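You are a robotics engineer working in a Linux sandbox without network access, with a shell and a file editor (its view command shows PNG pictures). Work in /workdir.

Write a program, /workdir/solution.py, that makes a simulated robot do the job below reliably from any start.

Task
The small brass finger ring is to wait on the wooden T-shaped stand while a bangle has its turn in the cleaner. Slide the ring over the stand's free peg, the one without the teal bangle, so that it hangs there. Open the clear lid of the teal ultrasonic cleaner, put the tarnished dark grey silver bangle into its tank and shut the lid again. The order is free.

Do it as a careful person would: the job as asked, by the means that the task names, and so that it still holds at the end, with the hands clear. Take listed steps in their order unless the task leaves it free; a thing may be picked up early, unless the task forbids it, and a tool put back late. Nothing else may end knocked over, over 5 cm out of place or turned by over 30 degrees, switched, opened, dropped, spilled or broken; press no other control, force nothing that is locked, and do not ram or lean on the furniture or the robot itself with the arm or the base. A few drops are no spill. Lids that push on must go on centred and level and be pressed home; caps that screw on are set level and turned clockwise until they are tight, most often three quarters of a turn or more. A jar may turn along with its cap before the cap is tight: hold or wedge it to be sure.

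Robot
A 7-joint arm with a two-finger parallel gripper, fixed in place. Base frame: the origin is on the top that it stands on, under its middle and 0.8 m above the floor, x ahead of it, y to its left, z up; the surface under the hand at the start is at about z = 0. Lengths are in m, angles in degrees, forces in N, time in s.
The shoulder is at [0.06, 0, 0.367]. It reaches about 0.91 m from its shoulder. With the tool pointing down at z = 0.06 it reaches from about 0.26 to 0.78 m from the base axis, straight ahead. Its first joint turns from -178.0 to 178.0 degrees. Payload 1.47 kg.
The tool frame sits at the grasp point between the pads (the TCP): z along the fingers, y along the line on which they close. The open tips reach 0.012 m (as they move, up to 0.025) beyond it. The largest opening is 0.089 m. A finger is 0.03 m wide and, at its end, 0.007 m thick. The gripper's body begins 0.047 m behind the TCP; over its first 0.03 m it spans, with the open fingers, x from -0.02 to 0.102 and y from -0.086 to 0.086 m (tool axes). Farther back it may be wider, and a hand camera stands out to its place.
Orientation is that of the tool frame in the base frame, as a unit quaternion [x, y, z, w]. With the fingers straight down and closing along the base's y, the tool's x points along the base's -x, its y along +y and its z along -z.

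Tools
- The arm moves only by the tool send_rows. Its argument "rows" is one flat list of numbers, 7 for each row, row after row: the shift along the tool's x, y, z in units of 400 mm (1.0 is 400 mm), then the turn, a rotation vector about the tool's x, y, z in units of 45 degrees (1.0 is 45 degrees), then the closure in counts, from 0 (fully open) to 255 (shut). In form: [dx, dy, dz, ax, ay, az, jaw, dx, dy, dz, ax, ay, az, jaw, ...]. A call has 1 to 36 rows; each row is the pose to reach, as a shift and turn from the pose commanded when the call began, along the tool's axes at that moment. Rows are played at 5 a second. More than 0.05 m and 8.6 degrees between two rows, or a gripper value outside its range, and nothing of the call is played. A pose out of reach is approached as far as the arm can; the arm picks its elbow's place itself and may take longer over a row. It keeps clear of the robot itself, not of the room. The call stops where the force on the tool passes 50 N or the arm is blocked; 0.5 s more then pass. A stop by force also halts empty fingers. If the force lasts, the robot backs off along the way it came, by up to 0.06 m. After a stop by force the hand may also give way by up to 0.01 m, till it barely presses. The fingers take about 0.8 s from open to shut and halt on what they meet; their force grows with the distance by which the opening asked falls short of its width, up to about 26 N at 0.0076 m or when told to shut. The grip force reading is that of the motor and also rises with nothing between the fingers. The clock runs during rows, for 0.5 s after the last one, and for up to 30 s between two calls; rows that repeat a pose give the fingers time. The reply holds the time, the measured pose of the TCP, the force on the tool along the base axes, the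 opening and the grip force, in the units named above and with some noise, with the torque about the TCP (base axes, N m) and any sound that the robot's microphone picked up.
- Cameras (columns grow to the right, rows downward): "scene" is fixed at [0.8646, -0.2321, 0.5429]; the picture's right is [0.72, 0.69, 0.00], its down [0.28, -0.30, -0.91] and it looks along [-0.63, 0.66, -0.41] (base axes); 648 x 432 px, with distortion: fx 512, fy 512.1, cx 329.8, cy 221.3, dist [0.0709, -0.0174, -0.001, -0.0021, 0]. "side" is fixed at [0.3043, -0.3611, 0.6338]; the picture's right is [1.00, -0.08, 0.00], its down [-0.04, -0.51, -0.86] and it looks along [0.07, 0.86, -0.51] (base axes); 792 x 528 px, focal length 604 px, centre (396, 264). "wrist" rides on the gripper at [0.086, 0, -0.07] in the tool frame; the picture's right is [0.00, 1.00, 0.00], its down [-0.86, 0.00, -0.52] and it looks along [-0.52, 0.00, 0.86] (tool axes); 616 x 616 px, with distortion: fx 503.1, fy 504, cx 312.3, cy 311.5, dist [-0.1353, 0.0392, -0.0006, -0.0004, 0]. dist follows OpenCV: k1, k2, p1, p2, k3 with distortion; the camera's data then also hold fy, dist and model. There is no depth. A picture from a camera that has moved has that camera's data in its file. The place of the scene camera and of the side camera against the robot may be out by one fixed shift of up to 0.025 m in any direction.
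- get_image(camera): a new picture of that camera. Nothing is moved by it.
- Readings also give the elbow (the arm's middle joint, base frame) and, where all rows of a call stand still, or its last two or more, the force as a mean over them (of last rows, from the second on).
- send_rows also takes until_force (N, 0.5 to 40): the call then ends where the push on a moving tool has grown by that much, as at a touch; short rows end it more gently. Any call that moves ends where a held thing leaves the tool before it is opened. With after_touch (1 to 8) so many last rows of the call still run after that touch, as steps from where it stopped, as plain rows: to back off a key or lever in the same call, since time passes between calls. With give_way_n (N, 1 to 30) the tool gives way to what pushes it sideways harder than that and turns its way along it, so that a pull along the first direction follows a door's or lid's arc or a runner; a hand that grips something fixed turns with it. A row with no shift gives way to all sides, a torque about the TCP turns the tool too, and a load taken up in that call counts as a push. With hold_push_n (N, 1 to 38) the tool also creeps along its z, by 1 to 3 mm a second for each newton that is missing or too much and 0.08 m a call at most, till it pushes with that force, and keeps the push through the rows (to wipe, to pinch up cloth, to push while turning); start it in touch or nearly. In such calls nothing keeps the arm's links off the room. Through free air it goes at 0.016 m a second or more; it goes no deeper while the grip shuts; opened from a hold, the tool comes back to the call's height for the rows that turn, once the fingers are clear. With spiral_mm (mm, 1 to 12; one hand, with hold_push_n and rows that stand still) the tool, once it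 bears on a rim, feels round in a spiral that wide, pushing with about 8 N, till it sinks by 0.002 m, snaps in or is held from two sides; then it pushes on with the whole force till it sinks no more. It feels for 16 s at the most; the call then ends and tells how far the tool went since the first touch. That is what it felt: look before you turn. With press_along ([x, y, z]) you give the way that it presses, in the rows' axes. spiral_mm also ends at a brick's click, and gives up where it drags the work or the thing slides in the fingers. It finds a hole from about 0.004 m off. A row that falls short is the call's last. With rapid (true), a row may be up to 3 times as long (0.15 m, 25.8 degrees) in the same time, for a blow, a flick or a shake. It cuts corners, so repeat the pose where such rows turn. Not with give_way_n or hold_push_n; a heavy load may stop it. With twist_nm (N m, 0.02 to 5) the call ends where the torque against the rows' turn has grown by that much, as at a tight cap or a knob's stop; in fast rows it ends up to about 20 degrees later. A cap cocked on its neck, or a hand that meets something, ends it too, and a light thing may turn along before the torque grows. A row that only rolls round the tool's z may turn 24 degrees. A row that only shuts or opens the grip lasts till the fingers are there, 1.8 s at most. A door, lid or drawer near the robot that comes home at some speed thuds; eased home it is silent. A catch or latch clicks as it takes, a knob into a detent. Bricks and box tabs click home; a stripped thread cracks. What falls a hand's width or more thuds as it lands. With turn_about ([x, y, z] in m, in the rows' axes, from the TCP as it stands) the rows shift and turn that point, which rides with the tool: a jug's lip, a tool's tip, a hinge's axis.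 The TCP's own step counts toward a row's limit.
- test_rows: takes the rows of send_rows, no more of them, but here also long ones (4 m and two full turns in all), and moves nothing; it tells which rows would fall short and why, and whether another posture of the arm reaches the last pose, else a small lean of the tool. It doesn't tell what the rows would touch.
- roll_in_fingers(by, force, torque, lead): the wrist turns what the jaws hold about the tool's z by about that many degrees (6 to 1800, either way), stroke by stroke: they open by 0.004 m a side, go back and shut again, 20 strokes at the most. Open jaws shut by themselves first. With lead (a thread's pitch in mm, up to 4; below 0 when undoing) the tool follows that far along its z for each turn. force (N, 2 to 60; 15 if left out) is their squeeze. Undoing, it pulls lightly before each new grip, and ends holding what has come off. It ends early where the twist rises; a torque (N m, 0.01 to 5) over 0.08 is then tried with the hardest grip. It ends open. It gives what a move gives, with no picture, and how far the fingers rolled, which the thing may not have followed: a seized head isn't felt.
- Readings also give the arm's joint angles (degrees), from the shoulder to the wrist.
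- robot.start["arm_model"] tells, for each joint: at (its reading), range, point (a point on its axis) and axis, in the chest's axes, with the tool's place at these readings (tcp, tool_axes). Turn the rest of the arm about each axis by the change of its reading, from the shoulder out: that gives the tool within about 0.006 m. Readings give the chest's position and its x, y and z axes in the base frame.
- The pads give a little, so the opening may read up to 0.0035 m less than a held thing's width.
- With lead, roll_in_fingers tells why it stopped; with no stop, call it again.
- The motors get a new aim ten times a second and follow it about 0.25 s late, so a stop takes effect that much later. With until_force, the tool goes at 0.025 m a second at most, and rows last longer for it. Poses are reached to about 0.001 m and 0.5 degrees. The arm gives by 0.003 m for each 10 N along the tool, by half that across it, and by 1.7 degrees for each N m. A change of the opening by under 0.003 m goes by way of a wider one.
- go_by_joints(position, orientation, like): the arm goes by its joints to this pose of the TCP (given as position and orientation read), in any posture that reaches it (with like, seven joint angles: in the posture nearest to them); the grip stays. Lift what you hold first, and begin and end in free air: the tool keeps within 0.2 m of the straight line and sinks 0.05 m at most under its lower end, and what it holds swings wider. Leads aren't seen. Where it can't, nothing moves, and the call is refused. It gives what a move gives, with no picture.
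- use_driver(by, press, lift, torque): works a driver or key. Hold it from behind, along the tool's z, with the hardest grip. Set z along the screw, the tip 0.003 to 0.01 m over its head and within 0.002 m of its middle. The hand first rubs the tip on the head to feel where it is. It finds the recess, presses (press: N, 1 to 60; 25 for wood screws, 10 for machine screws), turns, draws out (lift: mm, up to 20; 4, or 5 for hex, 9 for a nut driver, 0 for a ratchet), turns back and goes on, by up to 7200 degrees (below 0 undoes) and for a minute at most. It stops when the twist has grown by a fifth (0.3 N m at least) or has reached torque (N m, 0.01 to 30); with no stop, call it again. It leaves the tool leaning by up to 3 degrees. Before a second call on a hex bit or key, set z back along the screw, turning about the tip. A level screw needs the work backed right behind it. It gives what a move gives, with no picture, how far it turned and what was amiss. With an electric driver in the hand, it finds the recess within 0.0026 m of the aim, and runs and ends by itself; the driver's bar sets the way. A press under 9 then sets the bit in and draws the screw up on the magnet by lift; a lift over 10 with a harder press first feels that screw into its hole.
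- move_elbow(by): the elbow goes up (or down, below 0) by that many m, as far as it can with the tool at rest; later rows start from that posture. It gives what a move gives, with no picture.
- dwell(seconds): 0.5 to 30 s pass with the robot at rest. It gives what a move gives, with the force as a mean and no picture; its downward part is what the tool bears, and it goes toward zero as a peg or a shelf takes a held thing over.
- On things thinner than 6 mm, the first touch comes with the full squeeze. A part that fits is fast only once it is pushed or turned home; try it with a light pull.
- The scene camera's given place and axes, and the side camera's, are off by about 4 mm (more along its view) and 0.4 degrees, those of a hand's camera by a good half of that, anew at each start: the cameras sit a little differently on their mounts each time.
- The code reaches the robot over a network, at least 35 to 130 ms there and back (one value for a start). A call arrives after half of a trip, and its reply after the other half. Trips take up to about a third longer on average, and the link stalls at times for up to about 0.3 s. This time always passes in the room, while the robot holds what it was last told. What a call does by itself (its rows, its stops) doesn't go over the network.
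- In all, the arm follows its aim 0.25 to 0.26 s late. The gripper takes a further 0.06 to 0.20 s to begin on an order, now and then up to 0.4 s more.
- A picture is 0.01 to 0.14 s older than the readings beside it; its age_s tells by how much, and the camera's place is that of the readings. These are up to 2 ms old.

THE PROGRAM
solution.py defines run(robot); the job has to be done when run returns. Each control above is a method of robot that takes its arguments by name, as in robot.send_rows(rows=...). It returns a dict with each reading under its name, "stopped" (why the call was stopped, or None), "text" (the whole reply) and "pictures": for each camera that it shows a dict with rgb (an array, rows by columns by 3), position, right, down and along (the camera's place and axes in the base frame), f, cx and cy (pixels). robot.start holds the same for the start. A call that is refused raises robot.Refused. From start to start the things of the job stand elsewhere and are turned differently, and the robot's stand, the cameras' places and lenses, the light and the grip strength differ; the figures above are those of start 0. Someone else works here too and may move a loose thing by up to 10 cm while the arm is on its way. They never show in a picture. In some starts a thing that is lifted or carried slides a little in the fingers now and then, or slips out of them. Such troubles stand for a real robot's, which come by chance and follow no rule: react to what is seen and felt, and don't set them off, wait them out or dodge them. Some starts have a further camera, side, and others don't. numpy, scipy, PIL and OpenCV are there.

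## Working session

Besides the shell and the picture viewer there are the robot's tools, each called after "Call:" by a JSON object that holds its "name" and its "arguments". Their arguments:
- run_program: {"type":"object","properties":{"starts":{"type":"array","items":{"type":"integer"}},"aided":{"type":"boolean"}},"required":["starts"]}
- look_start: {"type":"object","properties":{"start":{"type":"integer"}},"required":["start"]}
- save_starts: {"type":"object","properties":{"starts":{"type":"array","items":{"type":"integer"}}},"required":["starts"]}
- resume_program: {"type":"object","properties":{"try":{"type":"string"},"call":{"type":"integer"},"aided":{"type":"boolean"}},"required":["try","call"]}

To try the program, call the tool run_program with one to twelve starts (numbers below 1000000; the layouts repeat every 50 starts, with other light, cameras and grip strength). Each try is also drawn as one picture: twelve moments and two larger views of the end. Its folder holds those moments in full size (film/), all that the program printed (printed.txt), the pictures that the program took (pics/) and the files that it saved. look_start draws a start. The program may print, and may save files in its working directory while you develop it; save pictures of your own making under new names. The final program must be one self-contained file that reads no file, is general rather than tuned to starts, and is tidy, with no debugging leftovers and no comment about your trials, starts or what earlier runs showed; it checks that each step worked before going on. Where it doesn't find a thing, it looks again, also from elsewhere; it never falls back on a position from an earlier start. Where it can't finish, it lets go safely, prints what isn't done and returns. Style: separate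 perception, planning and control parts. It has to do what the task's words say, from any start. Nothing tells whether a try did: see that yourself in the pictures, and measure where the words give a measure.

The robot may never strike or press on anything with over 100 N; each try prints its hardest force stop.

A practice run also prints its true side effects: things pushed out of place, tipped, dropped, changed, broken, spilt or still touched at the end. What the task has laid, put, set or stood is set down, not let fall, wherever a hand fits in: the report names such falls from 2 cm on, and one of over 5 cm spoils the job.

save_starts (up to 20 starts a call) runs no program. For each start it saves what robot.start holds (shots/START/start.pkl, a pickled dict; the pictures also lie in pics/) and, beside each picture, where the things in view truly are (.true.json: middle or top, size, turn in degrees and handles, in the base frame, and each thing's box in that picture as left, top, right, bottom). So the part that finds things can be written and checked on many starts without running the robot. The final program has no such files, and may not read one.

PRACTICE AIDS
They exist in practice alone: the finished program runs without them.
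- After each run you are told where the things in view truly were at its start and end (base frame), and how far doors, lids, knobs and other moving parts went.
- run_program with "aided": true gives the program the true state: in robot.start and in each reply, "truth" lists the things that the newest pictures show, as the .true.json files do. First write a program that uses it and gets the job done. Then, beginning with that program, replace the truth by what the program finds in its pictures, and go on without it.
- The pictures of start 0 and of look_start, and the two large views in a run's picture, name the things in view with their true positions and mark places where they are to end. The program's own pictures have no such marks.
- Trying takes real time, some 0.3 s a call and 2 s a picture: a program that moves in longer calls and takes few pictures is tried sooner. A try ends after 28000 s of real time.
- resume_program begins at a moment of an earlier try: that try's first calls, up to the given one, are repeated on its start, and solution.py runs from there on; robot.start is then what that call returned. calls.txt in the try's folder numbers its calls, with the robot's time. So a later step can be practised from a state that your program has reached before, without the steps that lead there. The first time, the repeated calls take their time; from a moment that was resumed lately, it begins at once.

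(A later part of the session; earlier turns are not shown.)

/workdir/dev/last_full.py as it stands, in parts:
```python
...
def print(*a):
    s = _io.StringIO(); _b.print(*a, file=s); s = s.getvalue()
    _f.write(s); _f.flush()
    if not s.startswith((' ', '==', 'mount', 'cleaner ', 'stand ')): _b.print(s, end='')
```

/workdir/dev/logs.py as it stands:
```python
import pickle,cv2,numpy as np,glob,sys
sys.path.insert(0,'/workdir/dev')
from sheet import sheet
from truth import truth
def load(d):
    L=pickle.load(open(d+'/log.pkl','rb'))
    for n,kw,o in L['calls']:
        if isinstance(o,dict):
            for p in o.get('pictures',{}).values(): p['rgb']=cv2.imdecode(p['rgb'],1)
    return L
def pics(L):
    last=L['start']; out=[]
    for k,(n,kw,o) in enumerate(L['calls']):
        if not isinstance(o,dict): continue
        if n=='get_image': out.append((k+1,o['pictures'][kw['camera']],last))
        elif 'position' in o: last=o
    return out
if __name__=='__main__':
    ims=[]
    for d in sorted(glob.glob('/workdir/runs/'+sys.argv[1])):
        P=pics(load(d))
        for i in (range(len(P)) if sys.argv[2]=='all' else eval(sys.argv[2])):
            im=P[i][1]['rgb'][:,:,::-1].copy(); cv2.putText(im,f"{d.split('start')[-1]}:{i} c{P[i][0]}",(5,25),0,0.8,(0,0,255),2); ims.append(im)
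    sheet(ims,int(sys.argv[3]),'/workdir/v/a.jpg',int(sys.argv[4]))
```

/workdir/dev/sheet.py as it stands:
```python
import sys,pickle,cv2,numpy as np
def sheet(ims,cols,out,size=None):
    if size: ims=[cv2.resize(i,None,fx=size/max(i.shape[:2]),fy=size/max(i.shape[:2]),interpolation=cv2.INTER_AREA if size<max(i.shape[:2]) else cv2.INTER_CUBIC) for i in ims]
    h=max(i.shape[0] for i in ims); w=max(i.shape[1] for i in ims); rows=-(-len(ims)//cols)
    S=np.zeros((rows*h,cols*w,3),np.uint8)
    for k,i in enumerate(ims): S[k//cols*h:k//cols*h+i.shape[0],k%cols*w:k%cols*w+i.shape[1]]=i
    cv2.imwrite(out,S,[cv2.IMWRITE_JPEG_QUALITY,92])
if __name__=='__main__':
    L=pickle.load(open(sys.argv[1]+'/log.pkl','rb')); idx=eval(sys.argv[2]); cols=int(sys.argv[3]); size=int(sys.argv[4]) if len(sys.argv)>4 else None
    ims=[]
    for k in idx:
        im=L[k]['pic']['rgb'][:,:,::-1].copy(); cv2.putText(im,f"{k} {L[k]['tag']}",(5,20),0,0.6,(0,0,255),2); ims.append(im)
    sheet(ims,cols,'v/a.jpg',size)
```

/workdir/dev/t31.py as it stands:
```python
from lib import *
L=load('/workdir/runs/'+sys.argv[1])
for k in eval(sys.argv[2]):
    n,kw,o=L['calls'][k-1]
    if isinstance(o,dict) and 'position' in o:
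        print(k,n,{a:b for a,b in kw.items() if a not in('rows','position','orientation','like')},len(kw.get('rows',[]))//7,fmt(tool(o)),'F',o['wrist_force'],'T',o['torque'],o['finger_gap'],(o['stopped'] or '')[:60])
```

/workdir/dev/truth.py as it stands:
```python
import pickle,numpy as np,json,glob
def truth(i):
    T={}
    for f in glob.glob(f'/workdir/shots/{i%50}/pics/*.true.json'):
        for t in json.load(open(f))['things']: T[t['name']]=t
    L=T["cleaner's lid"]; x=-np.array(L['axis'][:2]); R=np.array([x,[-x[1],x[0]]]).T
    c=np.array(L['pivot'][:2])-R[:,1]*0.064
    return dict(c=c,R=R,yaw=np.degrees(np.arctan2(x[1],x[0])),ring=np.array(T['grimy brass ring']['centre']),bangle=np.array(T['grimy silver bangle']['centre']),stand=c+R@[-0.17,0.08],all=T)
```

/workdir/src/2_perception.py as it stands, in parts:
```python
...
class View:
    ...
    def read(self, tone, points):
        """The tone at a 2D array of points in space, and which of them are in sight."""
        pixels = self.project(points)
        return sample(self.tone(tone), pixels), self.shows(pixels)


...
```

```bash
cd /workdir && grep -v "trim\|^    bangle\|^    ring" runs/036_start30/dev.txt | cut -c1-170 | head -190
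```

```text
== get_bearings
    travel [ 443.7 -102.7  414.7] [-180.   -40.1  -15. ] [-15. -44.  -0. 157.   0.  27.  -0.] legs 3
   [refused] go_by_joints it found no way there; nothing moved
    travel [ 443.7 -102.7  414.7] [-180.   -40.1  -15. ] [-15. -44.  -0. 157.   0.  27.  -0.] legs 2
   [refused] go_by_joints it found no way there; nothing moved
    travel [ 443.7 -102.7  414.7] [-180.   -40.1  -15. ] [-15. -44.  -0. 157.   0.  27.  -0.] legs 4
   [refused] go_by_joints it found no way there; nothing moved
go_to: there is no clear way to where the hand has to go
    travel [443.6 102.9 414.7] [-180.   -40.1   15. ] [ 15. -44.  -0. 157.   0.  27.  -0.] legs 3
   [refused] go_by_joints it found no way there; nothing moved
    travel [443.6 102.9 414.7] [-180.   -40.1   15. ] [ 15. -44.  -0. 157.   0.  27.  -0.] legs 2
mount [-2.2  0.2  0.7] [ 0. -0. -0.] 0.7657657657657657
    travel [444.2 100.8 415.4] [-180.   -40.1   15. ] [ 15. -44.  -0. 156.   0.  28.  -1.] legs 1
    travel [342.4 279.4 415.4] [-180.   -40.1   45. ] [ 45. -44.  -0. 156.   0.  28.  -1.] legs 1
cleaner 0.82 0.81 353
stand 0.9 0.99 370
== open_lid
    travel [557.9 324.5 240.9] [-180.   -13.1 -101.5] [ 38.  37.  -2.  79.  -8.  75. 140.] legs 3
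  cleaner [559.9 359.5  -0.2] [ 0. -0. -0.] support 0.80 317
    swings [(0, 15, 0.15), (0, 25, 0.169)]
    travel [559.9 209.8 186.4] [-100.   -0.   -0.] [ -7.  40.   5. 111.  81.  80. -60.] legs 4
    lid at 97.9 [ 63.5  41.8 -23.8  77.9  -0.9  57.8  45.4] [ 1.1 -0.1  0.1]
    travel [556.4 322.6 240.8] [-180.   -13.1 -101.6] [ 38.  36.  -2.  79.  -8.  74. 140.] legs 2
  cleaner [560.3 359.4  -0.3] [-0.  -0.   0.1] support 0.81 316
    tab [-0.  -1.4 -0.1] [ 0. -0.  0.] support 0.28 57 contrast 0.72
== hang_ring
    travel [397.5 310.9 260.9] [-176.4  -70.2   86.8] [  18.    3.    0.  145.   95.   64. -145.] legs 6
  stand [390.1 442.1   1.4] [0.4 1.4 0.2] support 0.89 457
    teal 0.94 0.00
    travel [283.4  76.  198.4] [-180.   -31.1  117.7] [  -1.  -21.   -2.  163.   30.   60. -141.] legs 2
    travel [298.7  33.6 183.8] [-180.     3.9  -61.9] [  5. -31.   1. 171.   6.  42.  63.] legs 4
    reach (255, 0, 0.0325, 0.024, True) cost 0.43
    travel [261.6 107.6 164.6] [-180.   -0. -105.] [ 27. -32.   2. 176.   1.  36. 132.] legs 2
    touch [-0.2 -0.7  0.2] growth 0.0004
    gripped 0.0241 11.0 [ 0.4 -0.1 -0.2]
      low 0.035 0 (0.1, 0.9) 8 room 0.014 doubt 153
      low 0.035 0 (0, 0.5) 8 room 0.014 doubt 151
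      low 0.035 0 (0.5, 1) 8 room 0.014 doubt 139
   [stop] 73 send_rows stopped in row 7: the held thing left the tool; the commanded pose is now the measured one
move: stopped in row 7: the held thing left the tool; the commanded pose is now the measured one
hang_ring: the ring has not got to the rim
check_hold: the ring slipped out of the fingers
    travel [397.  310.5 260.5] [-175.7  -70.3   86.1] [  18.    4.    0.  145.   95.   64. -145.] legs 5
  stand [390.2 442.5   1.6] [0.4 1.5 0.2] support 0.89 460
    teal 0.96 0.00
    hanging [ 51.7  13.7 207. ] [96.6 -0.3  5.7] support 0.30 96
    travel [397.1 310.8 260.6] [-175.7  -70.3   86.1] [  18.    4.    0.  145.   95.   64. -145.] legs 1
  stand [390.2 442.5   1.6] [0.4 1.4 0.2] support 0.89 460
    teal 0.95 0.00
    travel [489.3 306.1 196.4] [-180.   -31.1  129.5] [  22.   26.    3.  107.   33.   61. -125.] legs 2
    travel [450.7 254.9 183.8] [-180.     3.9  -94.9] [ 33.  11.  -0. 131.   5.  37. 123.] legs 5
    reach None cost inf
    reach None cost inf
    reach ('[445.6 343.1  26.9] [-141.9   17.6  -87.9]', array([-0.037,  0.007,  0.   ])) cost 1.13
    travel [331.9 294.2 167.4] [-141.9   17.6  -87.9] [  49.   -1.   -0.  153. -123.   20.  -99.] legs 4
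    drag touch [ 0.2 -0.2 -0.2]
    travel [449.3 319.6 198.4] [-180.   -31.1  133.5] [  25.   22.    3.  112.   34.   60. -127.] legs 3
    travel [426.5 259.6 183.8] [-180.     3.9  -92.4] [ 35.   8.  -0. 134.   5.  36. 122.] legs 5
    reach (210, 0, 0.0325, 0.024, True) cost 2.50
    travel [426.9 339.2 164.6] [ 180.   -0. -150.] [   8.   24.   36.  121.  -21.   42. -153.] legs 6
    touch [0.3 0.7 0.1] growth 0.0004
    gripped 0.0235 9.9 [ 0.2  0.9 -0.3]
      low 0.035 0 (0.1, 0.9) 4 room 0.009 doubt 3
      low 0.035 0 (0, 0.5) 4 room 0.007 doubt 1
      low 0.035 0 (0.5, 1) 4 room 0.010 doubt 3
      low 0.035 -360.0 (0.1, 0.9) 15 room -0.026 doubt 18
      low 0.035 -360.0 (0, 0.5) 15 room -0.024 doubt 23
      low 0.035 -360.0 (0.5, 1) 15 room -0.019 doubt 19
      low 0.06 0 (0.1, 0.9) 4 room 0.009 doubt 0
      low 0.06 0 (0, 0.5) 4 room 0.007 doubt 0
      low 0.06 0 (0.5, 1) 4 room 0.011 doubt 0
      low 0.06 -360.0 (0.1, 0.9) 15 room -0.026 doubt 0
      low 0.06 -360.0 (0, 0.5) 15 room -0.024 doubt 0
      low 0.06 -360.0 (0.5, 1) 15 room -0.019 doubt 0
    travel [407.9 303.1 165. ] [-180.    -0.   -89.9] [ 42.  13.  -1. 130.   0.  37. 131.] legs 7
   [stop] 140 go_by_joints the held thing left the tool; the commanded pose is now the measured one
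hang_ring: the held thing left the tool; the commanded pose is now the measured one
check_hold: the ring slipped out of the fingers
    travel [397.1 310.8 260.6] [-175.7  -70.3   86.1] [  18.    4.    0.  145.   95.   64. -145.] legs 2
  stand [390.3 442.1   1.1] [0.3 1.5 0.2] support 0.89 457
    teal 0.96 0.00
    hanging [ 51.3 -26.6 206.9] [ 88.5  -0.1 -10.8] support 0.25 96
    travel [397.3 310.9 260.4] [-175.6  -70.2   86.1] [  18.    4.    0.  145.   95.   64. -145.] legs 1
  stand [390.1 442.    1.2] [0.2 1.5 0.1] support 0.89 458
    teal 0.97 0.00
    travel [452.8 307.8 196.4] [-180.   -31.1  132.3] [  24.   22.    3.  113.   34.   59. -127.] legs 2
    travel [251.3 404.9 266.8] [-180.     3.9 -172.2] [  66.   -1.    0.  129.   -4.   50. -119.] legs 3
    reach (240, -50, 0.0325, 0.024, False) cost 19.55
    travel [295.6 267.1 185.5] [ 177.9   49.5 -121.5] [ 39. -14.   8. 165. 149.  24.  23.] legs 3
    touch [ 0.8  0.2 -2.2] growth 0.0004
    gripped 0.0225 6.2 [ 0.5  0.  -2.5]
   [stop] 171 send_rows stopped in row 4: the held thing left the tool; the commanded pose is now the measured one
hang_ring: stopped in row 4: the held thing left the tool; the commanded pose is now the measured one
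check_hold: the ring slipped out of the fingers
    travel [397.1 310.8 260.6] [-175.7  -70.2   86.1] [  18.    3.    0.  145.   95.   64. -145.] legs 3
  stand [389.6 442.8   1.5] [0.4 1.5 0.2] support 0.87 461
    teal 0.93 0.00
    hanging [ 51.2 -29.3 206.9] [92.4 -0.   2.4] support 0.26 96
    travel [396.8 311.1 260.6] [-175.5  -70.3   85.9] [  18.    4.    0.  145.   95.   64. -145.] legs 1
  stand [389.5 442.8   1.6] [0.4 1.5 0.2] support 0.87 461
    teal 0.92 0.00
    travel [395.5 327.1 175.5] [-180.   -49.1   97.7] [  28.   13.    2.  138.   83.   45. -140.] legs 1
    travel [489.3 327.  159.8] [-180.   -66.1  142.6] [  13.   58.    6.   74.   44.   96. -140.] legs 4
    reach (255, -50, 0.0325, 0.024, False) cost 14.21
    travel [333.5 238.6 186.4] [ 177.6   49.9 -106.7] [ 28. -10.  -0. 163. 106.  37.  36.] legs 4
    touch [-0.1 -0.7 -0.4] growth 0.0004
    gripped 0.0199 0.4 [-0.1 -0.3 -1.1]
hang_ring: the fingers missed the ring
    travel [396.8 311.1 260.7] [-175.5  -70.3   85.9] [  18.    4.    0.  145.   95.   64. -145.] legs 4
  stand [389.9 442.9   1.7] [0.4 1.4 0.4] support 0.89 456
    teal 0.89 0.00
    hanging [ 52.   13.7 207. ] [96.7 -0.4  7.4] support 0.28 96
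    travel [397.3 311.4 260.8] [-175.7  -70.3   86.4] [  18.    4.    0.  145.   94.   64. -145.] legs 1
  stand [390.2 442.7   1.8] [0.3 1.4 0.4] support 0.89 460
    teal 0.91 0.00
    travel [389.5 317.6 195.3] [-180.   -49.1   97.6] [  28.    8.    1.  140.   81.   46. -137.] legs 1
    travel [491.1 329.9 159.9] [-180.   -66.1  142.7] [  13.   58.    6.   73.   44.   96. -140.] legs 4
    reach (255, -50, 0.0325, 0.024, False) cost 16.44
    travel [335.7 241.5 186.4] [ 177.7   49.9 -106.4] [ 29.  -9.  -0. 163. 106.  37.  36.] legs 4
    touch [-0.4  0.3 -0.2] growth 0.0004
    gripped 0.0199 0.1 [-0.4  0.3 -0.5]
hang_ring: the fingers missed the ring
    travel [397.6 311.2 261. ] [-175.8  -70.3   86.4] [  18.    4.    0.  145.   94.   64. -145.] legs 4
  stand [390.2 443.3   1.7] [0.3 1.4 0.5] support 0.89 460
    teal 0.89 0.00
    hanging [ 51.4  13.5 207. ] [98.5 -0.3  3.4] support 0.32 96
    travel [397.8 311.9 260.9] [-175.7  -70.3   86.4] [  18.    4.    0.  145.   94.   64. -145.] legs 1
  stand [390.2 443.3   1.7] [0.3 1.4 0.5] support 0.87 461
    teal 0.88 0.00
    travel [391.2 320.4 195.5] [-180.   -49.1   97.7] [  28.    9.    1.  140.   81.   45. -136.] legs 1
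    travel [491.5 330.2 159.8] [-180.   -66.1  142.6] [  13.   58.    6.   73.   44.   96. -140.] legs 4
    reach (225, -50, 0.0325, 0.024, False) cost 17.97
    travel [259.2 290.3 184.9] [ 178.1   49.2 -136. ] [  75.  -15.  -21.  166. -155.   23.  -21.] legs 5
    touch [ 0.2  0.1 -1. ] growth 0.0004
    gripped 0.0226 6.1 [-0.1  0.  -1.3]
      low 0.035 0 (0.1, 0.9) 10 room 0.014 doubt 411
      low 0.035 0 (0, 0.5) 10 room 0.014 doubt 412
      low 0.035 0 (0.5, 1) 10 room 0.015 doubt 409
      low 0.035 -360.0 (0.1, 0.9) 19 room -0.025 doubt 803
      low 0.035 -360.0 (0, 0.5) 19 room -0.033 doubt 855
      low 0.035 -360.0 (0.5, 1) 19 room -0.015 doubt 716
      low 0.06 0 (0.1, 0.9) 10 room 0.007 doubt 186
      low 0.06 0 (0, 0.5) 10 room 0.007 doubt 187
      low 0.06 0 (0.5, 1) 10 room 0.007 doubt 185
      low 0.06 -360.0 (0.1, 0.9) 19 room -0.027 doubt 314
      low 0.06 -360.0 (0, 0.5) 19 room -0.033 doubt 390
      low 0.06 -360.0 (0.5, 1) 19 room -0.012 doubt 173
    travel [575.  170.6 186. ] [-180.    50.  -134.6] [ 14.  17.   0. 130. 117.  26.  40.] legs 6
   [stop] 281 go_by_joints the held thing left the tool; the commanded pose is now the measured one
hang_ring: the held thing left the tool; the commanded pose is now the measured one
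check_hold: the ring slipped out of the fingers
    travel [397.8 311.9 260.9] [-175.7  -70.3   86.4] [  18.    4.    0.  145.   94.   64. -145.] legs 4
  stand [390.  443.3   1.3] [0.3 1.5 0.5] support 0.90 461
    teal 0.95 0.00
    hanging [ 51.9  13.7 207. ] [96.8 -0.5  8.2] support 0.30 96
    travel [397.9 312.1 260.6] [-175.7  -70.2   86.5] [  18.    4.    0.  145.   94.   64. -145.] legs 1
  stand [390.1 443.3   1.3] [0.3 1.5 0.5] support 0.89 461
    teal 0.91 0.00
    travel [476.  276.8 198.1] [-180.   -13.1  -99.4] [ 39.  22.  -2. 110. -10.  59. 142.] legs 5
    travel [298.1 197.2 200.1] [-180.   -13.1  -92.2] [ 44. -11.   1. 151. -11.  51. 145.] legs 1
    reach (330, 0, 0.0325, 0.024, True) cost 0.48
    travel [301.3 223.  164.6] [-180.   -0.  -30.] [ 43.  -8.   0. 157.   0.  31.  73.] legs 2
    touch [ 0.4 -0.3  0.2] growth 0.0004
    gripped 0.0235 9.6 [ 0.4 -0.5 -0.3]
      low 0.035 0 (0.1, 0.9) 4 room 0.014 doubt 0
    rim touch [ 0.2  0.4 -0.4] 0.0235 10.4
    straight 0.02390699669592898
    held ring [-2.  -0.2 11.4] [-0.2 -0.3  0. ] support 0.79 78 gap 0.0232
  stand [390.1 442.9   1.6] [0.3 1.5 0.5] tip [448.  404.8 218. ] support 0.93 816
    held ring [-2.  -0.1 11.4] [ 1.  -0.3 -0. ] support 0.74 78 gap 0.0232
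  ring on peg [  0.2 -13.9  -3. ] support 0.91 384
    travel [397.9 311.6 260.8] [-175.6  -70.2   86.3] [  18.    4.    0.  145.   94.   64. -145.] legs 3
  stand [390.2 443.8   1.5] [0.3 1.4 0.5] support 0.87 457
    teal 0.92 0.00
    hanging [ 52.4 -11.8 207. ] [91.9  0.  -1.3] support 0.68 96
== load_bangle
    travel [559.3 -50.  198.4] [-180.   -31.1   88.5] [ -20.   22.    3.  113.   34.   59. -127.] legs 2
    travel [551.4 -95.9 183.8] [-180.     3.9  -91.5] [-12.  18.  -0. 120.   6.  44.  75.] legs 4
    reach (255, 0, 0.08, 0.068, True) cost 0.09
    travel [555.7 -13.2 155.5] [ 180.    0. -105.] [ -0.  20.  -1. 122.   1.  38. 103.] legs 1
    touch [-1.  -0.7  3.1] growth 0.0036
    gripped 0.0676 9.6 [-0.6 -1.1 -0.3]
      low 0.035 0 (0.1, 0.9) 8 room 0.012 doubt 0
   [stop] 365 send_rows stopped in row 5: the held thing left the tool; the commanded pose is now the measured one
load_bangle: stopped in row 5: the held thing left the tool; the commanded pose is now the measured one
check_hold: the bangle slipped out of the fingers
    travel [531.9 336.4 236.1] [-180.   -31.1   35.7] [ 35.  14.   0. 130.   1.   5.  -1.] legs 2
  cleaner [560.4 360.4  -0.2] [ 0. -0.  0.] support 0.80 325
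    leaning [-31.8 -46.3  69. ] [-89.4   0.1  -2.7] support 0.14 96
    travel [564.6  47.4 196.4] [-180.   -31.1   99.5] [  -9.   23.    3.  111.   34.   59. -127.] legs 3
```

View /workdir/runs/036_start30/film.png

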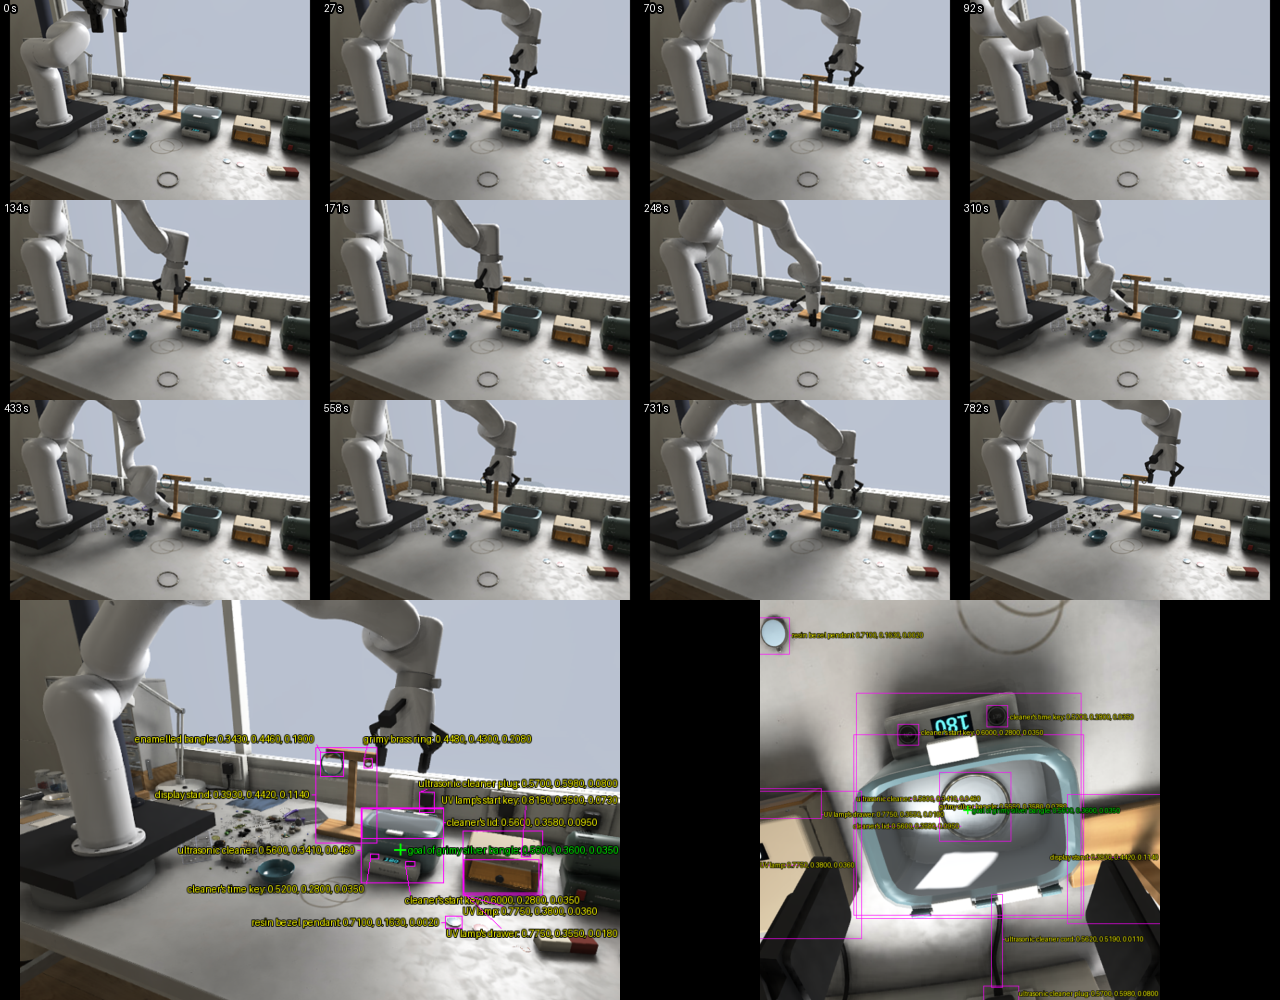

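```bash
cd /workdir && ls runs/036_start30 | head -20; cd dev; python t31.py 036_start30 "list(range(70,76))+list(range(134,142))+list(range(166,173))+list(range(274,283))" | cut -c1-190; grep "^    ring\|loose ring" ../runs/036_start30/dev.txt | awk 'NR>6' | cut -c1-120 | awk '{ if ($0 ~ /mismatch 0/) print }' | head -60; python - <<'E'
from logs import *
P=pics(load('/workdir/runs/036_start30')); print([(i,p[0]) for i,p in enumerate(P)])
E
```

```text
calls.txt
dev.txt
film
film.png
log.pkl
pics
printed.txt
solution.py
70 send_rows {} 3 [261.9 106.7  25.2] [-179.98   -0.16 -105.11] F [-1.2, -0.1, 4.5] T [0.01, 0.0, -0.04] 0.0241 
71 send_rows {} 6 [260.6 106.1  60.3] [-180.      0.   -105.11] F [0.5, -0.5, 0.5] T [-0.01, 0.0, -0.01] 0.0241 
72 send_rows {} 12 [407.5 309.1  60.1] [-179.92    0.08  -90.  ] F [-0.7, 0.0, -0.3] T [-0.03, 0.0, 0.02] 0.0241 
73 send_rows {} 9 [464.4 333.  127. ] [-179.84    0.    -90.16] F [0.8, -0.7, -0.4] T [0.02, 0.01, 0.0] 0.0191 stopped in row 7: the held thing left the tool; the commande
74 send_rows {} 4 [462.9 333.5 165.5] [-179.92    0.08  -90.  ] F [-0.5, -0.6, 0.2] T [0.0, -0.02, -0.01] 0.0191 
75 send_rows {} 3 [463.1 333.6 165.6] [-179.92    0.08  -90.  ] F [0.4, 1.4, -0.9] T [0.01, -0.03, 0.03] 0.0889 
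135 send_rows {'until_force': 3} 8 [426.6 338.9  24.9] [-179.78   -0.06 -149.87] F [-0.2, 0.1, 2.0] T [0.0, -0.03, -0.03] 0.0329 stopped in row 7: the force on the tool changed by as much a
136 send_rows {} 3 [426.7 339.1  25.3] [-179.92   -0.14 -149.87] F [0.1, 0.6, 1.3] T [0.04, 0.03, 0.01] 0.0235 
137 send_rows {} 6 [427.9 337.4  59.9] [ 179.64   -0.02 -149.87] F [-0.8, 0.2, 0.6] T [0.05, -0.02, 0.0] 0.0235 
138 send_rows {} 6 [429.  337.6 164.6] [ 179.64   -0.02 -149.87] F [0.7, 0.6, -0.9] T [-0.01, -0.02, 0.01] 0.0235 
139 go_by_joints {} 0 [429.5 337.8 265.5] [ 179.64   -0.02 -149.98] F [0.2, 0.3, -0.1] T [-0.02, 0.01, 0.02] 0.0235 
140 go_by_joints {} 0 [426.7 333.8 261.9] [-179.43   -0.01 -178.97] F [-0.3, -0.3, 0.1] T [0.0, -0.02, -0.01] 0.0196 the held thing left the tool; the commanded pose is now the 
141 send_rows {} 3 [426.5 333.8 261.8] [-179.43   -0.01 -178.97] F [1.1, -1.3, 0.4] T [0.0, -0.01, 0.0] 0.0884 
166 send_rows {'until_force': 5} 11 [370.8 403.9  51.2] [ 177.86   49.47 -121.59] F [-0.5, 0.2, -0.3] T [-0.06, 0.03, 0.0] 0.0326 
167 dwell {'seconds': 0.5} 0 [370.7 403.8  51.3] [ 177.86   49.47 -121.59] F [0.3, 0.1, -0.1] T [0.0, 0.03, -0.01] 0.0326 
169 send_rows {'until_force': 3} 8 [373.2 409.4  45.9] [ 177.86   49.47 -121.59] F [0.1, 0.0, 0.7] T [-0.01, -0.01, 0.0] 0.0326 stopped in row 6: the force on the tool changed by as much a
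170 send_rows {} 3 [373.4 409.3  46.3] [ 177.89   49.52 -121.51] F [0.3, 0.6, 1.6] T [0.0, -0.04, 0.0] 0.0225 
171 send_rows {} 8 [365.9 394.7  61.2] [ 177.86   49.47 -121.59] F [0.1, -1.3, 0.0] T [-0.03, 0.0, 0.04] 0.0197 stopped in row 4: the held thing left the tool; the commande
172 send_rows {} 12 [296.7 266.8 184.8] [ 177.86   49.47 -121.59] F [0.2, 0.2, 0.4] T [-0.02, 0.01, 0.02] 0.0197 
274 dwell {'seconds': 0.5} 0 [364.5 402.3  52.7] [ 178.14   49.29 -135.96] F [-0.1, 0.4, 0.4] T [0.03, -0.01, 0.03] 0.0323 
276 send_rows {'until_force': 3} 8 [369.7 407.   46.1] [ 178.29   49.25 -135.89] F [-0.4, -0.2, 0.6] T [-0.04, 0.0, 0.0] 0.0323 stopped in row 7: the force on the tool changed by as much a
277 send_rows {} 3 [369.7 406.9  46.5] [ 178.36   49.23 -135.75] F [-0.3, 0.7, 2.1] T [-0.01, -0.03, 0.01] 0.0226 
278 send_rows {} 8 [343.5 378.9  79.6] [ 178.36   49.23 -135.75] F [0.2, 0.2, -0.7] T [0.01, -0.01, 0.03] 0.0226 
279 send_rows {} 6 [342.6 377.9 183.9] [ 178.     49.05 -136.07] F [-0.4, -0.7, 0.3] T [0.0, -0.01, 0.01] 0.0226 
280 go_by_joints {} 0 [409.4 356.3 210.5] [142.34  33.9  147.12] F [-0.1, -0.1, -0.1] T [0.01, -0.01, 0.02] 0.0226 
281 go_by_joints {} 0 [458.3 302.7 221.2] [143.27   4.71  94.68] F [-0.4, -0.6, -0.2] T [0.0, 0.02, 0.0] 0.0201 the held thing left the tool; the commanded pose is now the 
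282 send_rows {} 3 [458.3 302.8 221.2] [143.27   4.71  94.68] F [-0.8, 0.1, -0.4] T [0.03, 0.02, 0.04] 0.0884 
    ring [0.2619 0.1071 0.002 ] strength 2.00 support 0.95 96 [0.144 0.068] mismatch 0.28
    ring [0.4598 0.3372 0.002 ] strength 1.75 support 1.00 96 [0.135 0.069] mismatch 0.17
    ring [0.46   0.3354 0.0367] strength 1.11 support 0.36 96 [0.081 0.04 ] mismatch 0.59
    ring [0.46   0.3367 0.0171] strength 0.60 support 0.69 96 [0.136 0.071] mismatch 0.19
    ring [0.4599 0.3372 0.002 ] strength 1.75 support 1.00 96 [0.135 0.069] mismatch 0.17
    ring [0.46   0.3354 0.0367] strength 1.11 support 0.36 96 [0.081 0.04 ] mismatch 0.59
    ring [0.46   0.3367 0.0171] strength 0.60 support 0.69 96 [0.136 0.071] mismatch 0.19
    ring [0.4608 0.3358 0.002 ] strength 1.79 support 0.90 96 [0.132 0.064] mismatch 0.16
    ring [0.4575 0.3114 0.0367] strength 0.89 support 0.42 96 [0.071 0.035] mismatch 0.73
    ring [0.4321 0.3422 0.002 ] strength 1.72 support 0.99 96 [0.127 0.064] mismatch 0.11
    ring [0.4315 0.3421 0.0179] strength 1.47 support 0.62 96 [0.131 0.068] mismatch 0.13
    ring [0.4321 0.3422 0.002 ] strength 1.70 support 0.99 96 [0.127 0.064] mismatch 0.11
    ring [0.4315 0.3421 0.0179] strength 1.47 support 0.62 96 [0.131 0.068] mismatch 0.13
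    ring [0.4331 0.3406 0.002 ] strength 1.77 support 0.75 96 [0.124 0.058] mismatch 0.16
    ring [0.4324 0.3412 0.002 ] strength 2.17 support 0.98 96 [0.152 0.078] mismatch 0.39
    ring [0.4325 0.3414 0.002 ] strength 2.06 support 0.96 96 [0.153 0.08 ] mismatch 0.40
    ring [0.3759 0.4251 0.002 ] strength 0.69 support 0.64 96 [0.151 0.094] mismatch 0.47
    ring [0.379  0.4203 0.0194] strength 0.70 support 0.83 96 [0.139 0.085] mismatch 0.29
    ring [0.3759 0.4251 0.002 ] strength 0.69 support 0.64 96 [0.151 0.094] mismatch 0.47
    ring [0.379  0.4203 0.0194] strength 0.70 support 0.83 96 [0.139 0.085] mismatch 0.29
    ring [0.3911 0.4204 0.002 ] strength 0.63 support 0.77 96 [0.14 0.09] mismatch 0.34
    ring [0.3791 0.419  0.0194] strength 0.63 support 0.78 96 [0.138 0.088] mismatch 0.31
    ring [0.3733 0.417  0.002 ] strength 0.75 support 0.65 96 [0.144 0.089] mismatch 0.37
    ring [0.3748 0.4119 0.0198] strength 0.74 support 0.77 96 [0.135 0.081] mismatch 0.22
    ring [0.3732 0.417  0.002 ] strength 0.72 support 0.64 96 [0.145 0.089] mismatch 0.38
    ring [0.3748 0.4119 0.0198] strength 0.74 support 0.77 96 [0.135 0.081] mismatch 0.22
    ring [0.3645 0.4188 0.002 ] strength 0.57 support 0.62 96 [0.146 0.089] mismatch 0.38
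    ring [0.3739 0.4118 0.0199] strength 0.61 support 0.88 96 [0.133 0.077] mismatch 0.18
    ring [0.3747 0.4072 0.0198] strength 0.11 support 0.52 96 [0.156 0.116] mismatch 0.72
    ring [0.3761 0.4161 0.0198] strength 0.10 support 0.28 96 [0.124 0.082] mismatch 0.16
    ring [0.3754 0.4201 0.002 ] strength 0.71 support 0.61 96 [0.152 0.093] mismatch 0.47
    ring [0.3765 0.4147 0.02  ] strength 0.74 support 0.72 96 [0.137 0.081] mismatch 0.25
    ring [0.3755 0.4201 0.002 ] strength 0.73 support 0.59 96 [0.152 0.093] mismatch 0.47
    ring [0.3765 0.4147 0.02  ] strength 0.74 support 0.72 96 [0.137 0.081] mismatch 0.25
    ring [0.3667 0.4216 0.002 ] strength 0.52 support 0.62 96 [0.145 0.088] mismatch 0.38
    ring [0.3763 0.4145 0.02  ] strength 0.58 support 0.93 96 [0.135 0.078] mismatch 0.21
    ring [0.3763 0.4054 0.02  ] strength 0.14 support 0.48 96 [0.138 0.116] mismatch 0.61
    ring [0.3775 0.4162 0.0199] strength 0.12 support 0.28 96 [0.118 0.08 ] mismatch 0.13
    ring [0.376  0.4204 0.002 ] strength 0.73 support 0.67 96 [0.146 0.088] mismatch 0.38
    ring [0.377  0.4151 0.0199] strength 0.72 support 0.78 96 [0.135 0.08 ] mismatch 0.22
    ring [0.376  0.4204 0.002 ] strength 0.71 support 0.67 96 [0.146 0.089] mismatch 0.39
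    ring [0.377  0.4151 0.0199] strength 0.72 support 0.78 96 [0.135 0.08 ] mismatch 0.22
    ring [0.3664 0.422  0.002 ] strength 0.59 support 0.58 96 [0.147 0.094] mismatch 0.44
    ring [0.376  0.415  0.0199] strength 0.61 support 0.90 96 [0.136 0.082] mismatch 0.24
    ring [0.375  0.4114 0.0199] strength 0.11 support 0.35 96 [0.143 0.129] mismatch 0.78
    ring [0.3013 0.223  0.002 ] strength 0.37 support 1.00 51 [0.137 0.067] mismatch 0.20
    ring [0.3013 0.223  0.002 ] strength 0.34 support 1.00 51 [0.137 0.067] mismatch 0.20
    ring [0.3021 0.2232 0.002 ] strength 1.69 support 0.96 96 [0.136 0.069] mismatch 0.18
    ring [0.3018 0.2236 0.002 ] strength 1.91 support 0.96 96 [0.147 0.075] mismatch 0.33
    ring [0.3018 0.2238 0.002 ] strength 1.86 support 0.92 96 [0.147 0.073] mismatch 0.33
[(0, 8), (1, 11), (2, 14), (3, 19), (4, 41), (5, 49), (6, 53), (7, 59), (8, 65), (9, 68), (10, 82), (11, 85), (12, 89), (13, 96), (14, 114), (15, 121), (16, 131), (17, 134), (18, 145), (19, 148), (20, 152), (21, 157), (22, 165), (23, 168), (24, 178), (25, 181), (26, 184), (27, 190), (28, 199), (29, 202), (30, 214), (31, 217), (32, 220), (33, 226), (34, 235), (35, 238), (36, 250), (37, 253), (38, 256), (39, 262), (40, 272), (41, 275), (42, 288), (43, 291), (44, 298), (45, 301), (46, 307), (47, 310), (48, 323), (49, 330), (50, 342), (51, 346), (52, 352), (53, 357), (54, 360), (55, 371), (56, 376), (57, 382), (58, 387), (59, 390), (60, 404), (61, 426)]
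```

```bash
cd /workdir && python dev/logs.py "036_start30" "[12,20,22,23,26,28,29,41]" 4 460
```

```text
(no output)
```

View /workdir/v/a.jpg

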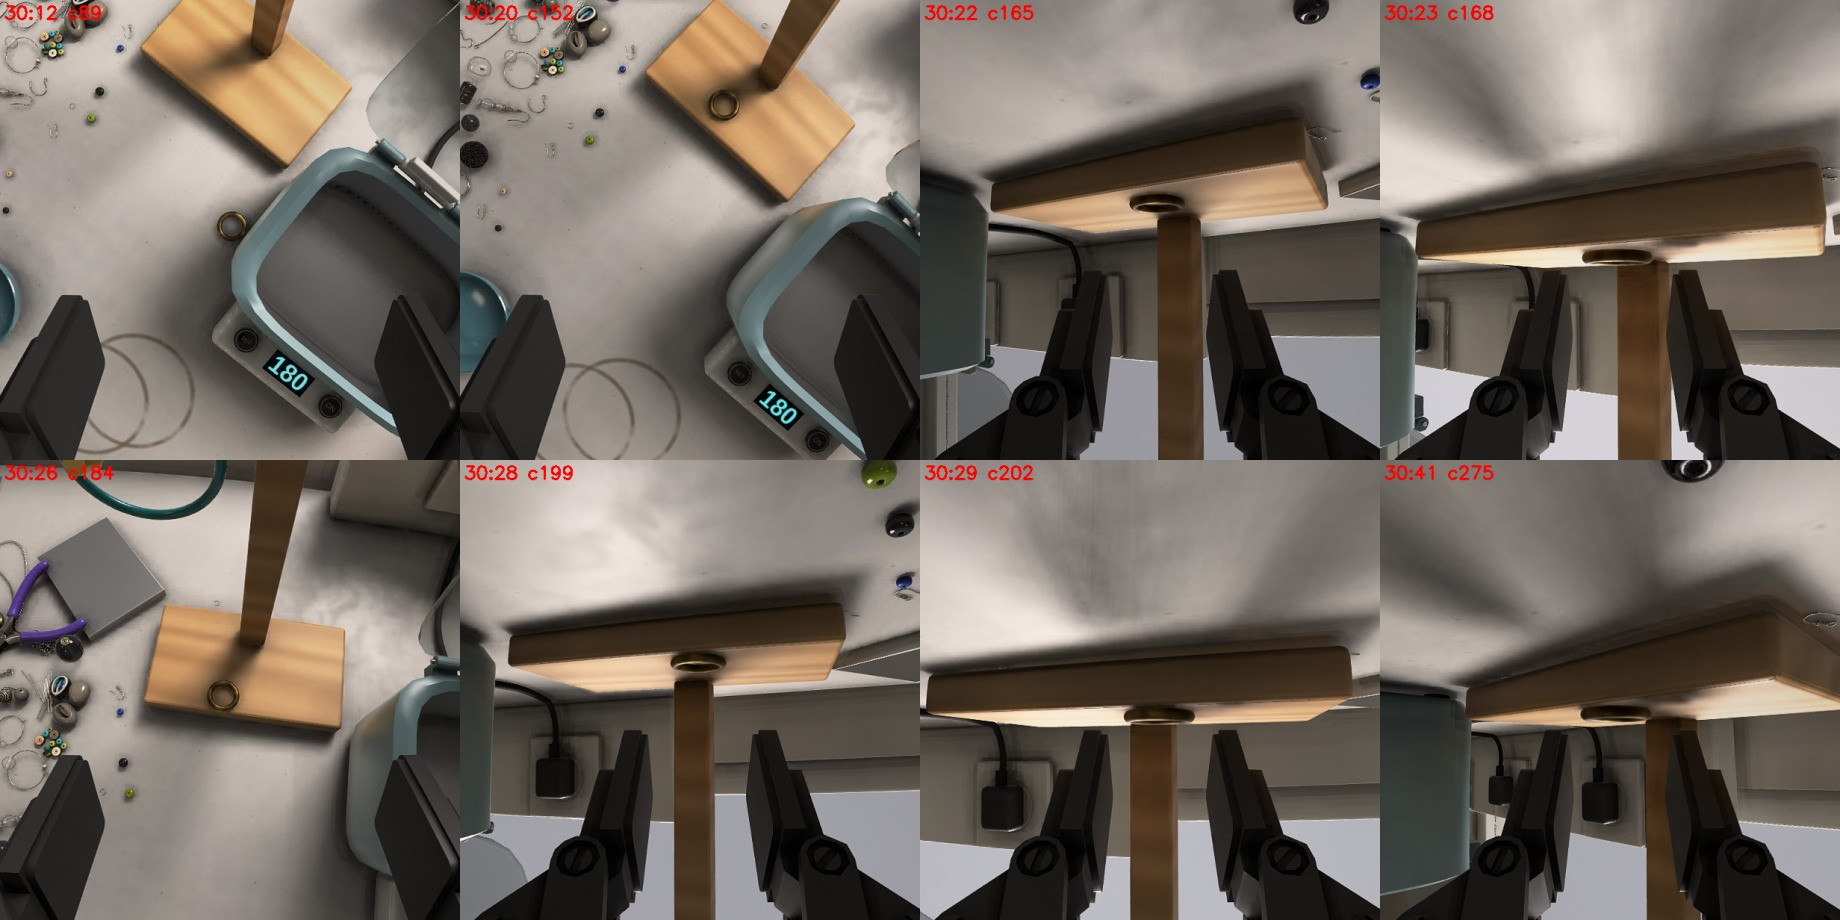

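```bash
cd /workdir && cat > dev/t34.py <<'E'
import glob,re
for d in sorted(glob.glob('/workdir/runs/0[23]*')):
    try: T=open(d+'/dev.txt').read().splitlines()
    except: continue
    T=[l for l in T if not re.match(r'\s+(trim|ring|bangle|loose)',l)]
    for i,l in enumerate(T):
        m=re.match(r'\s+reach \((\d+), (-?\d+), ([\d.]+), ([\d.]+), False\) cost (.*)',l)
        if m:
            rest=[]
            for k in T[i+1:i+25]:
                if 'reach' in k or k.startswith('==') : break
                if 'gripped' in k: rest.append(k.split()[1])
                if k.startswith(('hang_ring','load_bangle','pick')): rest.append(k[:60]); break
            print(d[-12:],'lean',m[2],'w',m[4],'cost',m[5],rest)
        if "reach ('" in l: print(d[-12:],'DRAG',l[10:100])
        if l.strip().startswith('low') and 'travel' in T[min(i+1,len(T)-1)]: print(d[-12:],'HIGH?',l.strip(),'|',T[i+1].strip()[:45], T[i+1][-7:])
E
python dev/t34.py
```

```text
/022_start10 HIGH? low path False cost 2.50 | travel [402.3 330.5 165. ] [-180.   -0.  -90.  legs 1
/022_start15 HIGH? low path False cost 2.50 | travel [402.2 331.9 165. ] [180.    0.  -89.9  legs 1
/022_start18 HIGH? low path False cost 2.50 | travel [560.9 215.5 159.1] [-180.    0.  -90.  legs 1
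s/022_start2 HIGH? low path False cost 2.50 | travel [352.8 331.5 165. ] [180.  -0. -90.] [  legs 1
s/022_start2 HIGH? low path False cost 2.50 | travel [352.8 320.5 165. ] [180.  -0. -90.] [  legs 1
s/022_start2 HIGH? low path False cost 2.50 | travel [510.4 214.5 159.1] [180.  -0. -90.] [  legs 1
s/022_start4 HIGH? low path False cost 2.50 | travel [403.2 331.9 165. ] [-180.    0.  -90.  legs 1
s/026_start3 DRAG ('[479.8 355.3  59.6] [-177.    -3.    -0.2]', array([0.034, 0.007, 0.   ])) cost 0.68
s/026_start3 DRAG ('[480.7 352.6  59.6] [177.   -3.    0.2]', array([ 0.034, -0.007,  0.   ])) cost 0.72
s/026_start3 DRAG ('[481.9 355.1  60.9] [-177.   -10.    -0.5]', array([ 0.018, -0.004,  0.   ])) cost 0.66
s/026_start3 DRAG ('[464.2 349.7  60.9] [177.   10.   -0.5]', array([0.018, 0.004, 0.   ])) cost 0.62
s/026_start3 DRAG ('[483.2 356.4  62.2] [176.8  22.  -91.2]', array([ 0.018, -0.004,  0.   ])) cost 0.61
s/026_start3 DRAG ('[492.4 357.2  62.2] [176.8  22.  -91.2]', array([0.018, 0.004, 0.   ])) cost 0.61
s/026_start8 DRAG ('[381.7 336.9  24.7] [ 177.    -3.  -179.8]', array([-0.034, -0.007,  0.   ])) cost 0.72
s/026_start8 HIGH? low -360.0 (0.5, 1) 16 room -0.016 doubt 14 | travel [357.4 298.3 165. ] [-180.    -0.   -9  legs 6
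/027_start11 DRAG ('[489.3 361.7  26.8] [-142.3   16.1  -94.2]', array([-0.032, -0.021,  0.   ])) cost 1.14
s/027_start3 DRAG ('[392.9 345.5  23.9] [-130.2   13.2  -73.6]', array([-0.037, -0.007,  0.   ])) cost 1.65
s/027_start3 DRAG ('[388.6 348.6  26.8] [-142.3   16.1  -96.7]', array([-0.037, -0.007,  0.   ])) cost 0.99
s/027_start3 HIGH? low -360.0 (0.5, 1) 15 room -0.015 doubt 1 | travel [357.9 302.9 165. ] [-180.   -0.  -90.  legs 7
s/027_start9 DRAG ('[491.2 392.9  42.6] [-146.4  -42.8    9.4]', array([-0.032, -0.021,  0.   ])) cost 15.90
s/027_start9 lean -50 w 0.024 cost 22.17 ['hang_ring: the fingertips landed on something beside the rin']
s/027_start9 lean -50 w 0.024 cost 22.68 ['hang_ring: the fingertips landed on something beside the rin']
s/027_start9 lean -50 w 0.024 cost 23.89 ['hang_ring: the fingertips landed on something beside the rin']
/028_start11 lean 50 w 0.024 cost 6.43 ['0.0236']
/028_start11 HIGH? low 0 (0.1, 0.9) 7 room 0.018 doubt 9 | travel [596.5 210.7 197.5] [-180.   -31.1  -7  legs 4
s/028_start3 DRAG ('[467.7 355.7  62.3] [155.5  10.9 -98.7]', array([ 0.017, -0.011,  0.   ])) cost 0.63
s/028_start3 DRAG ('[473.2 352.1  62.3] [155.5  10.9 -91.2]', array([0.017, 0.011, 0.   ])) cost 0.76
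s/028_start3 DRAG ('[480.8 344.5  62.7] [ 167.7  -11.7 -106.2]', array([0.02 , 0.004, 0.   ])) cost 0.72
s/028_start3 HIGH? low -360.0 (0.5, 1) 19 room -0.027 doubt 345 | travel [357.9 309.2 165. ] [-180.   -0.  -90.  legs 2
s/028_start8 DRAG ('[393.  394.1  44.3] [-162.4   46.6 -110.7]', array([-0.021, -0.032,  0.   ])) cost 4.67
s/030_start4 lean 58 w 0.024 cost 17.99 ['hang_ring: the fingertips landed on something beside the rin']
s/030_start4 lean 58 w 0.024 cost 20.56 ['hang_ring: the fingertips landed on something beside the rin']
s/030_start4 DRAG ('[435.9 359.5  24.1] [-129.9   14.5  -39.5]', array([-0.032, -0.021,  0.   ])) cost 1.96
s/030_start4 lean 58 w 0.024 cost 13.05 ['hang_ring: there is no clear way to where the hand has to go']
s/030_start4 lean 58 w 0.024 cost 14.46 ['hang_ring: there is no clear way to where the hand has to go']
s/030_start4 lean 58 w 0.024 cost 15.31 ['hang_ring: there is no clear way to where the hand has to go']
s/030_start4 lean 58 w 0.024 cost 16.37 ['pick: there is no clear way to where the hand has to go']
s/030_start4 lean 58 w 0.024 cost 17.29 ['hang_ring: there is no clear way to where the hand has to go']
s/030_start4 lean 58 w 0.024 cost 18.30 ['hang_ring: there is no clear way to where the hand has to go']
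s/030_start4 lean 58 w 0.024 cost 19.43 ['hang_ring: there is no clear way to where the hand has to go']
s/030_start4 lean 58 w 0.024 cost 20.32 ['hang_ring: there is no clear way to where the hand has to go']
s/030_start4 lean 58 w 0.024 cost 21.57 ['hang_ring: there is no clear way to where the hand has to go']
s/030_start4 lean 58 w 0.024 cost 22.31 ['hang_ring: there is no clear way to where the hand has to go']
/031_start30 HIGH? low -360.0 (0.5, 1) 18 room 0.014 doubt 436 | travel [407.5 309.4 165. ] [-180.   -0.  -90.  legs 1
/033_start14 DRAG ('[491.2 359.2  28.9] [-151.5   31.6 -100.4]', array([-0.032, -0.021,  0.   ])) cost 2.14
s/033_start3 lean 58 w 0.024 cost 7.86 ['hang_ring: there is no clear way to where the hand has to go']
s/033_start3 lean 58 w 0.024 cost 8.79 ['hang_ring: there is no clear way to where the hand has to go']
s/033_start3 DRAG ('[384.3 355.   25.9] [-143.4    9.7  -79.1]', array([-0.032, -0.021,  0.   ])) cost 0.77
s/033_start3 HIGH? low 0.06 -360.0 (0.5, 1) 15 room -0.012 doubt 0 | travel [357.6 303.5 165. ] [-180.     0.   -9  legs 6
s/033_start8 DRAG ('[392.2 356.2  25.9] [-143.4    9.7  -79.1]', array([-0.032, -0.021,  0.   ])) cost 1.01
s/033_start8 HIGH? low 0.06 -360.0 (0.5, 1) 16 room -0.019 doubt 0 | travel [357.7 303.3 165. ] [-180.    -0.   -9  legs 7
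/036_start30 DRAG ('[445.6 343.1  26.9] [-141.9   17.6  -87.9]', array([-0.037,  0.007,  0.   ])) cost 1.13
/036_start30 HIGH? low 0.06 -360.0 (0.5, 1) 15 room -0.019 doubt 0 | travel [407.9 303.1 165. ] [-180.    -0.   -8  legs 7
/036_start30 lean -50 w 0.024 cost 19.55 ['0.0225', 'hang_ring: stopped in row 4: the held thing left the tool; t']
/036_start30 lean -50 w 0.024 cost 14.21 ['0.0199', 'hang_ring: the fingers missed the ring']
/036_start30 lean -50 w 0.024 cost 16.44 ['0.0199', 'hang_ring: the fingers missed the ring']
/036_start30 lean -50 w 0.024 cost 17.97 ['0.0226', 'hang_ring: the held thing left the tool; the commanded pose ']
/036_start30 HIGH? low 0.06 -360.0 (0.5, 1) 19 room -0.012 doubt 173 | travel [575.  170.6 186. ] [-180.    50.  -13  legs 6
```

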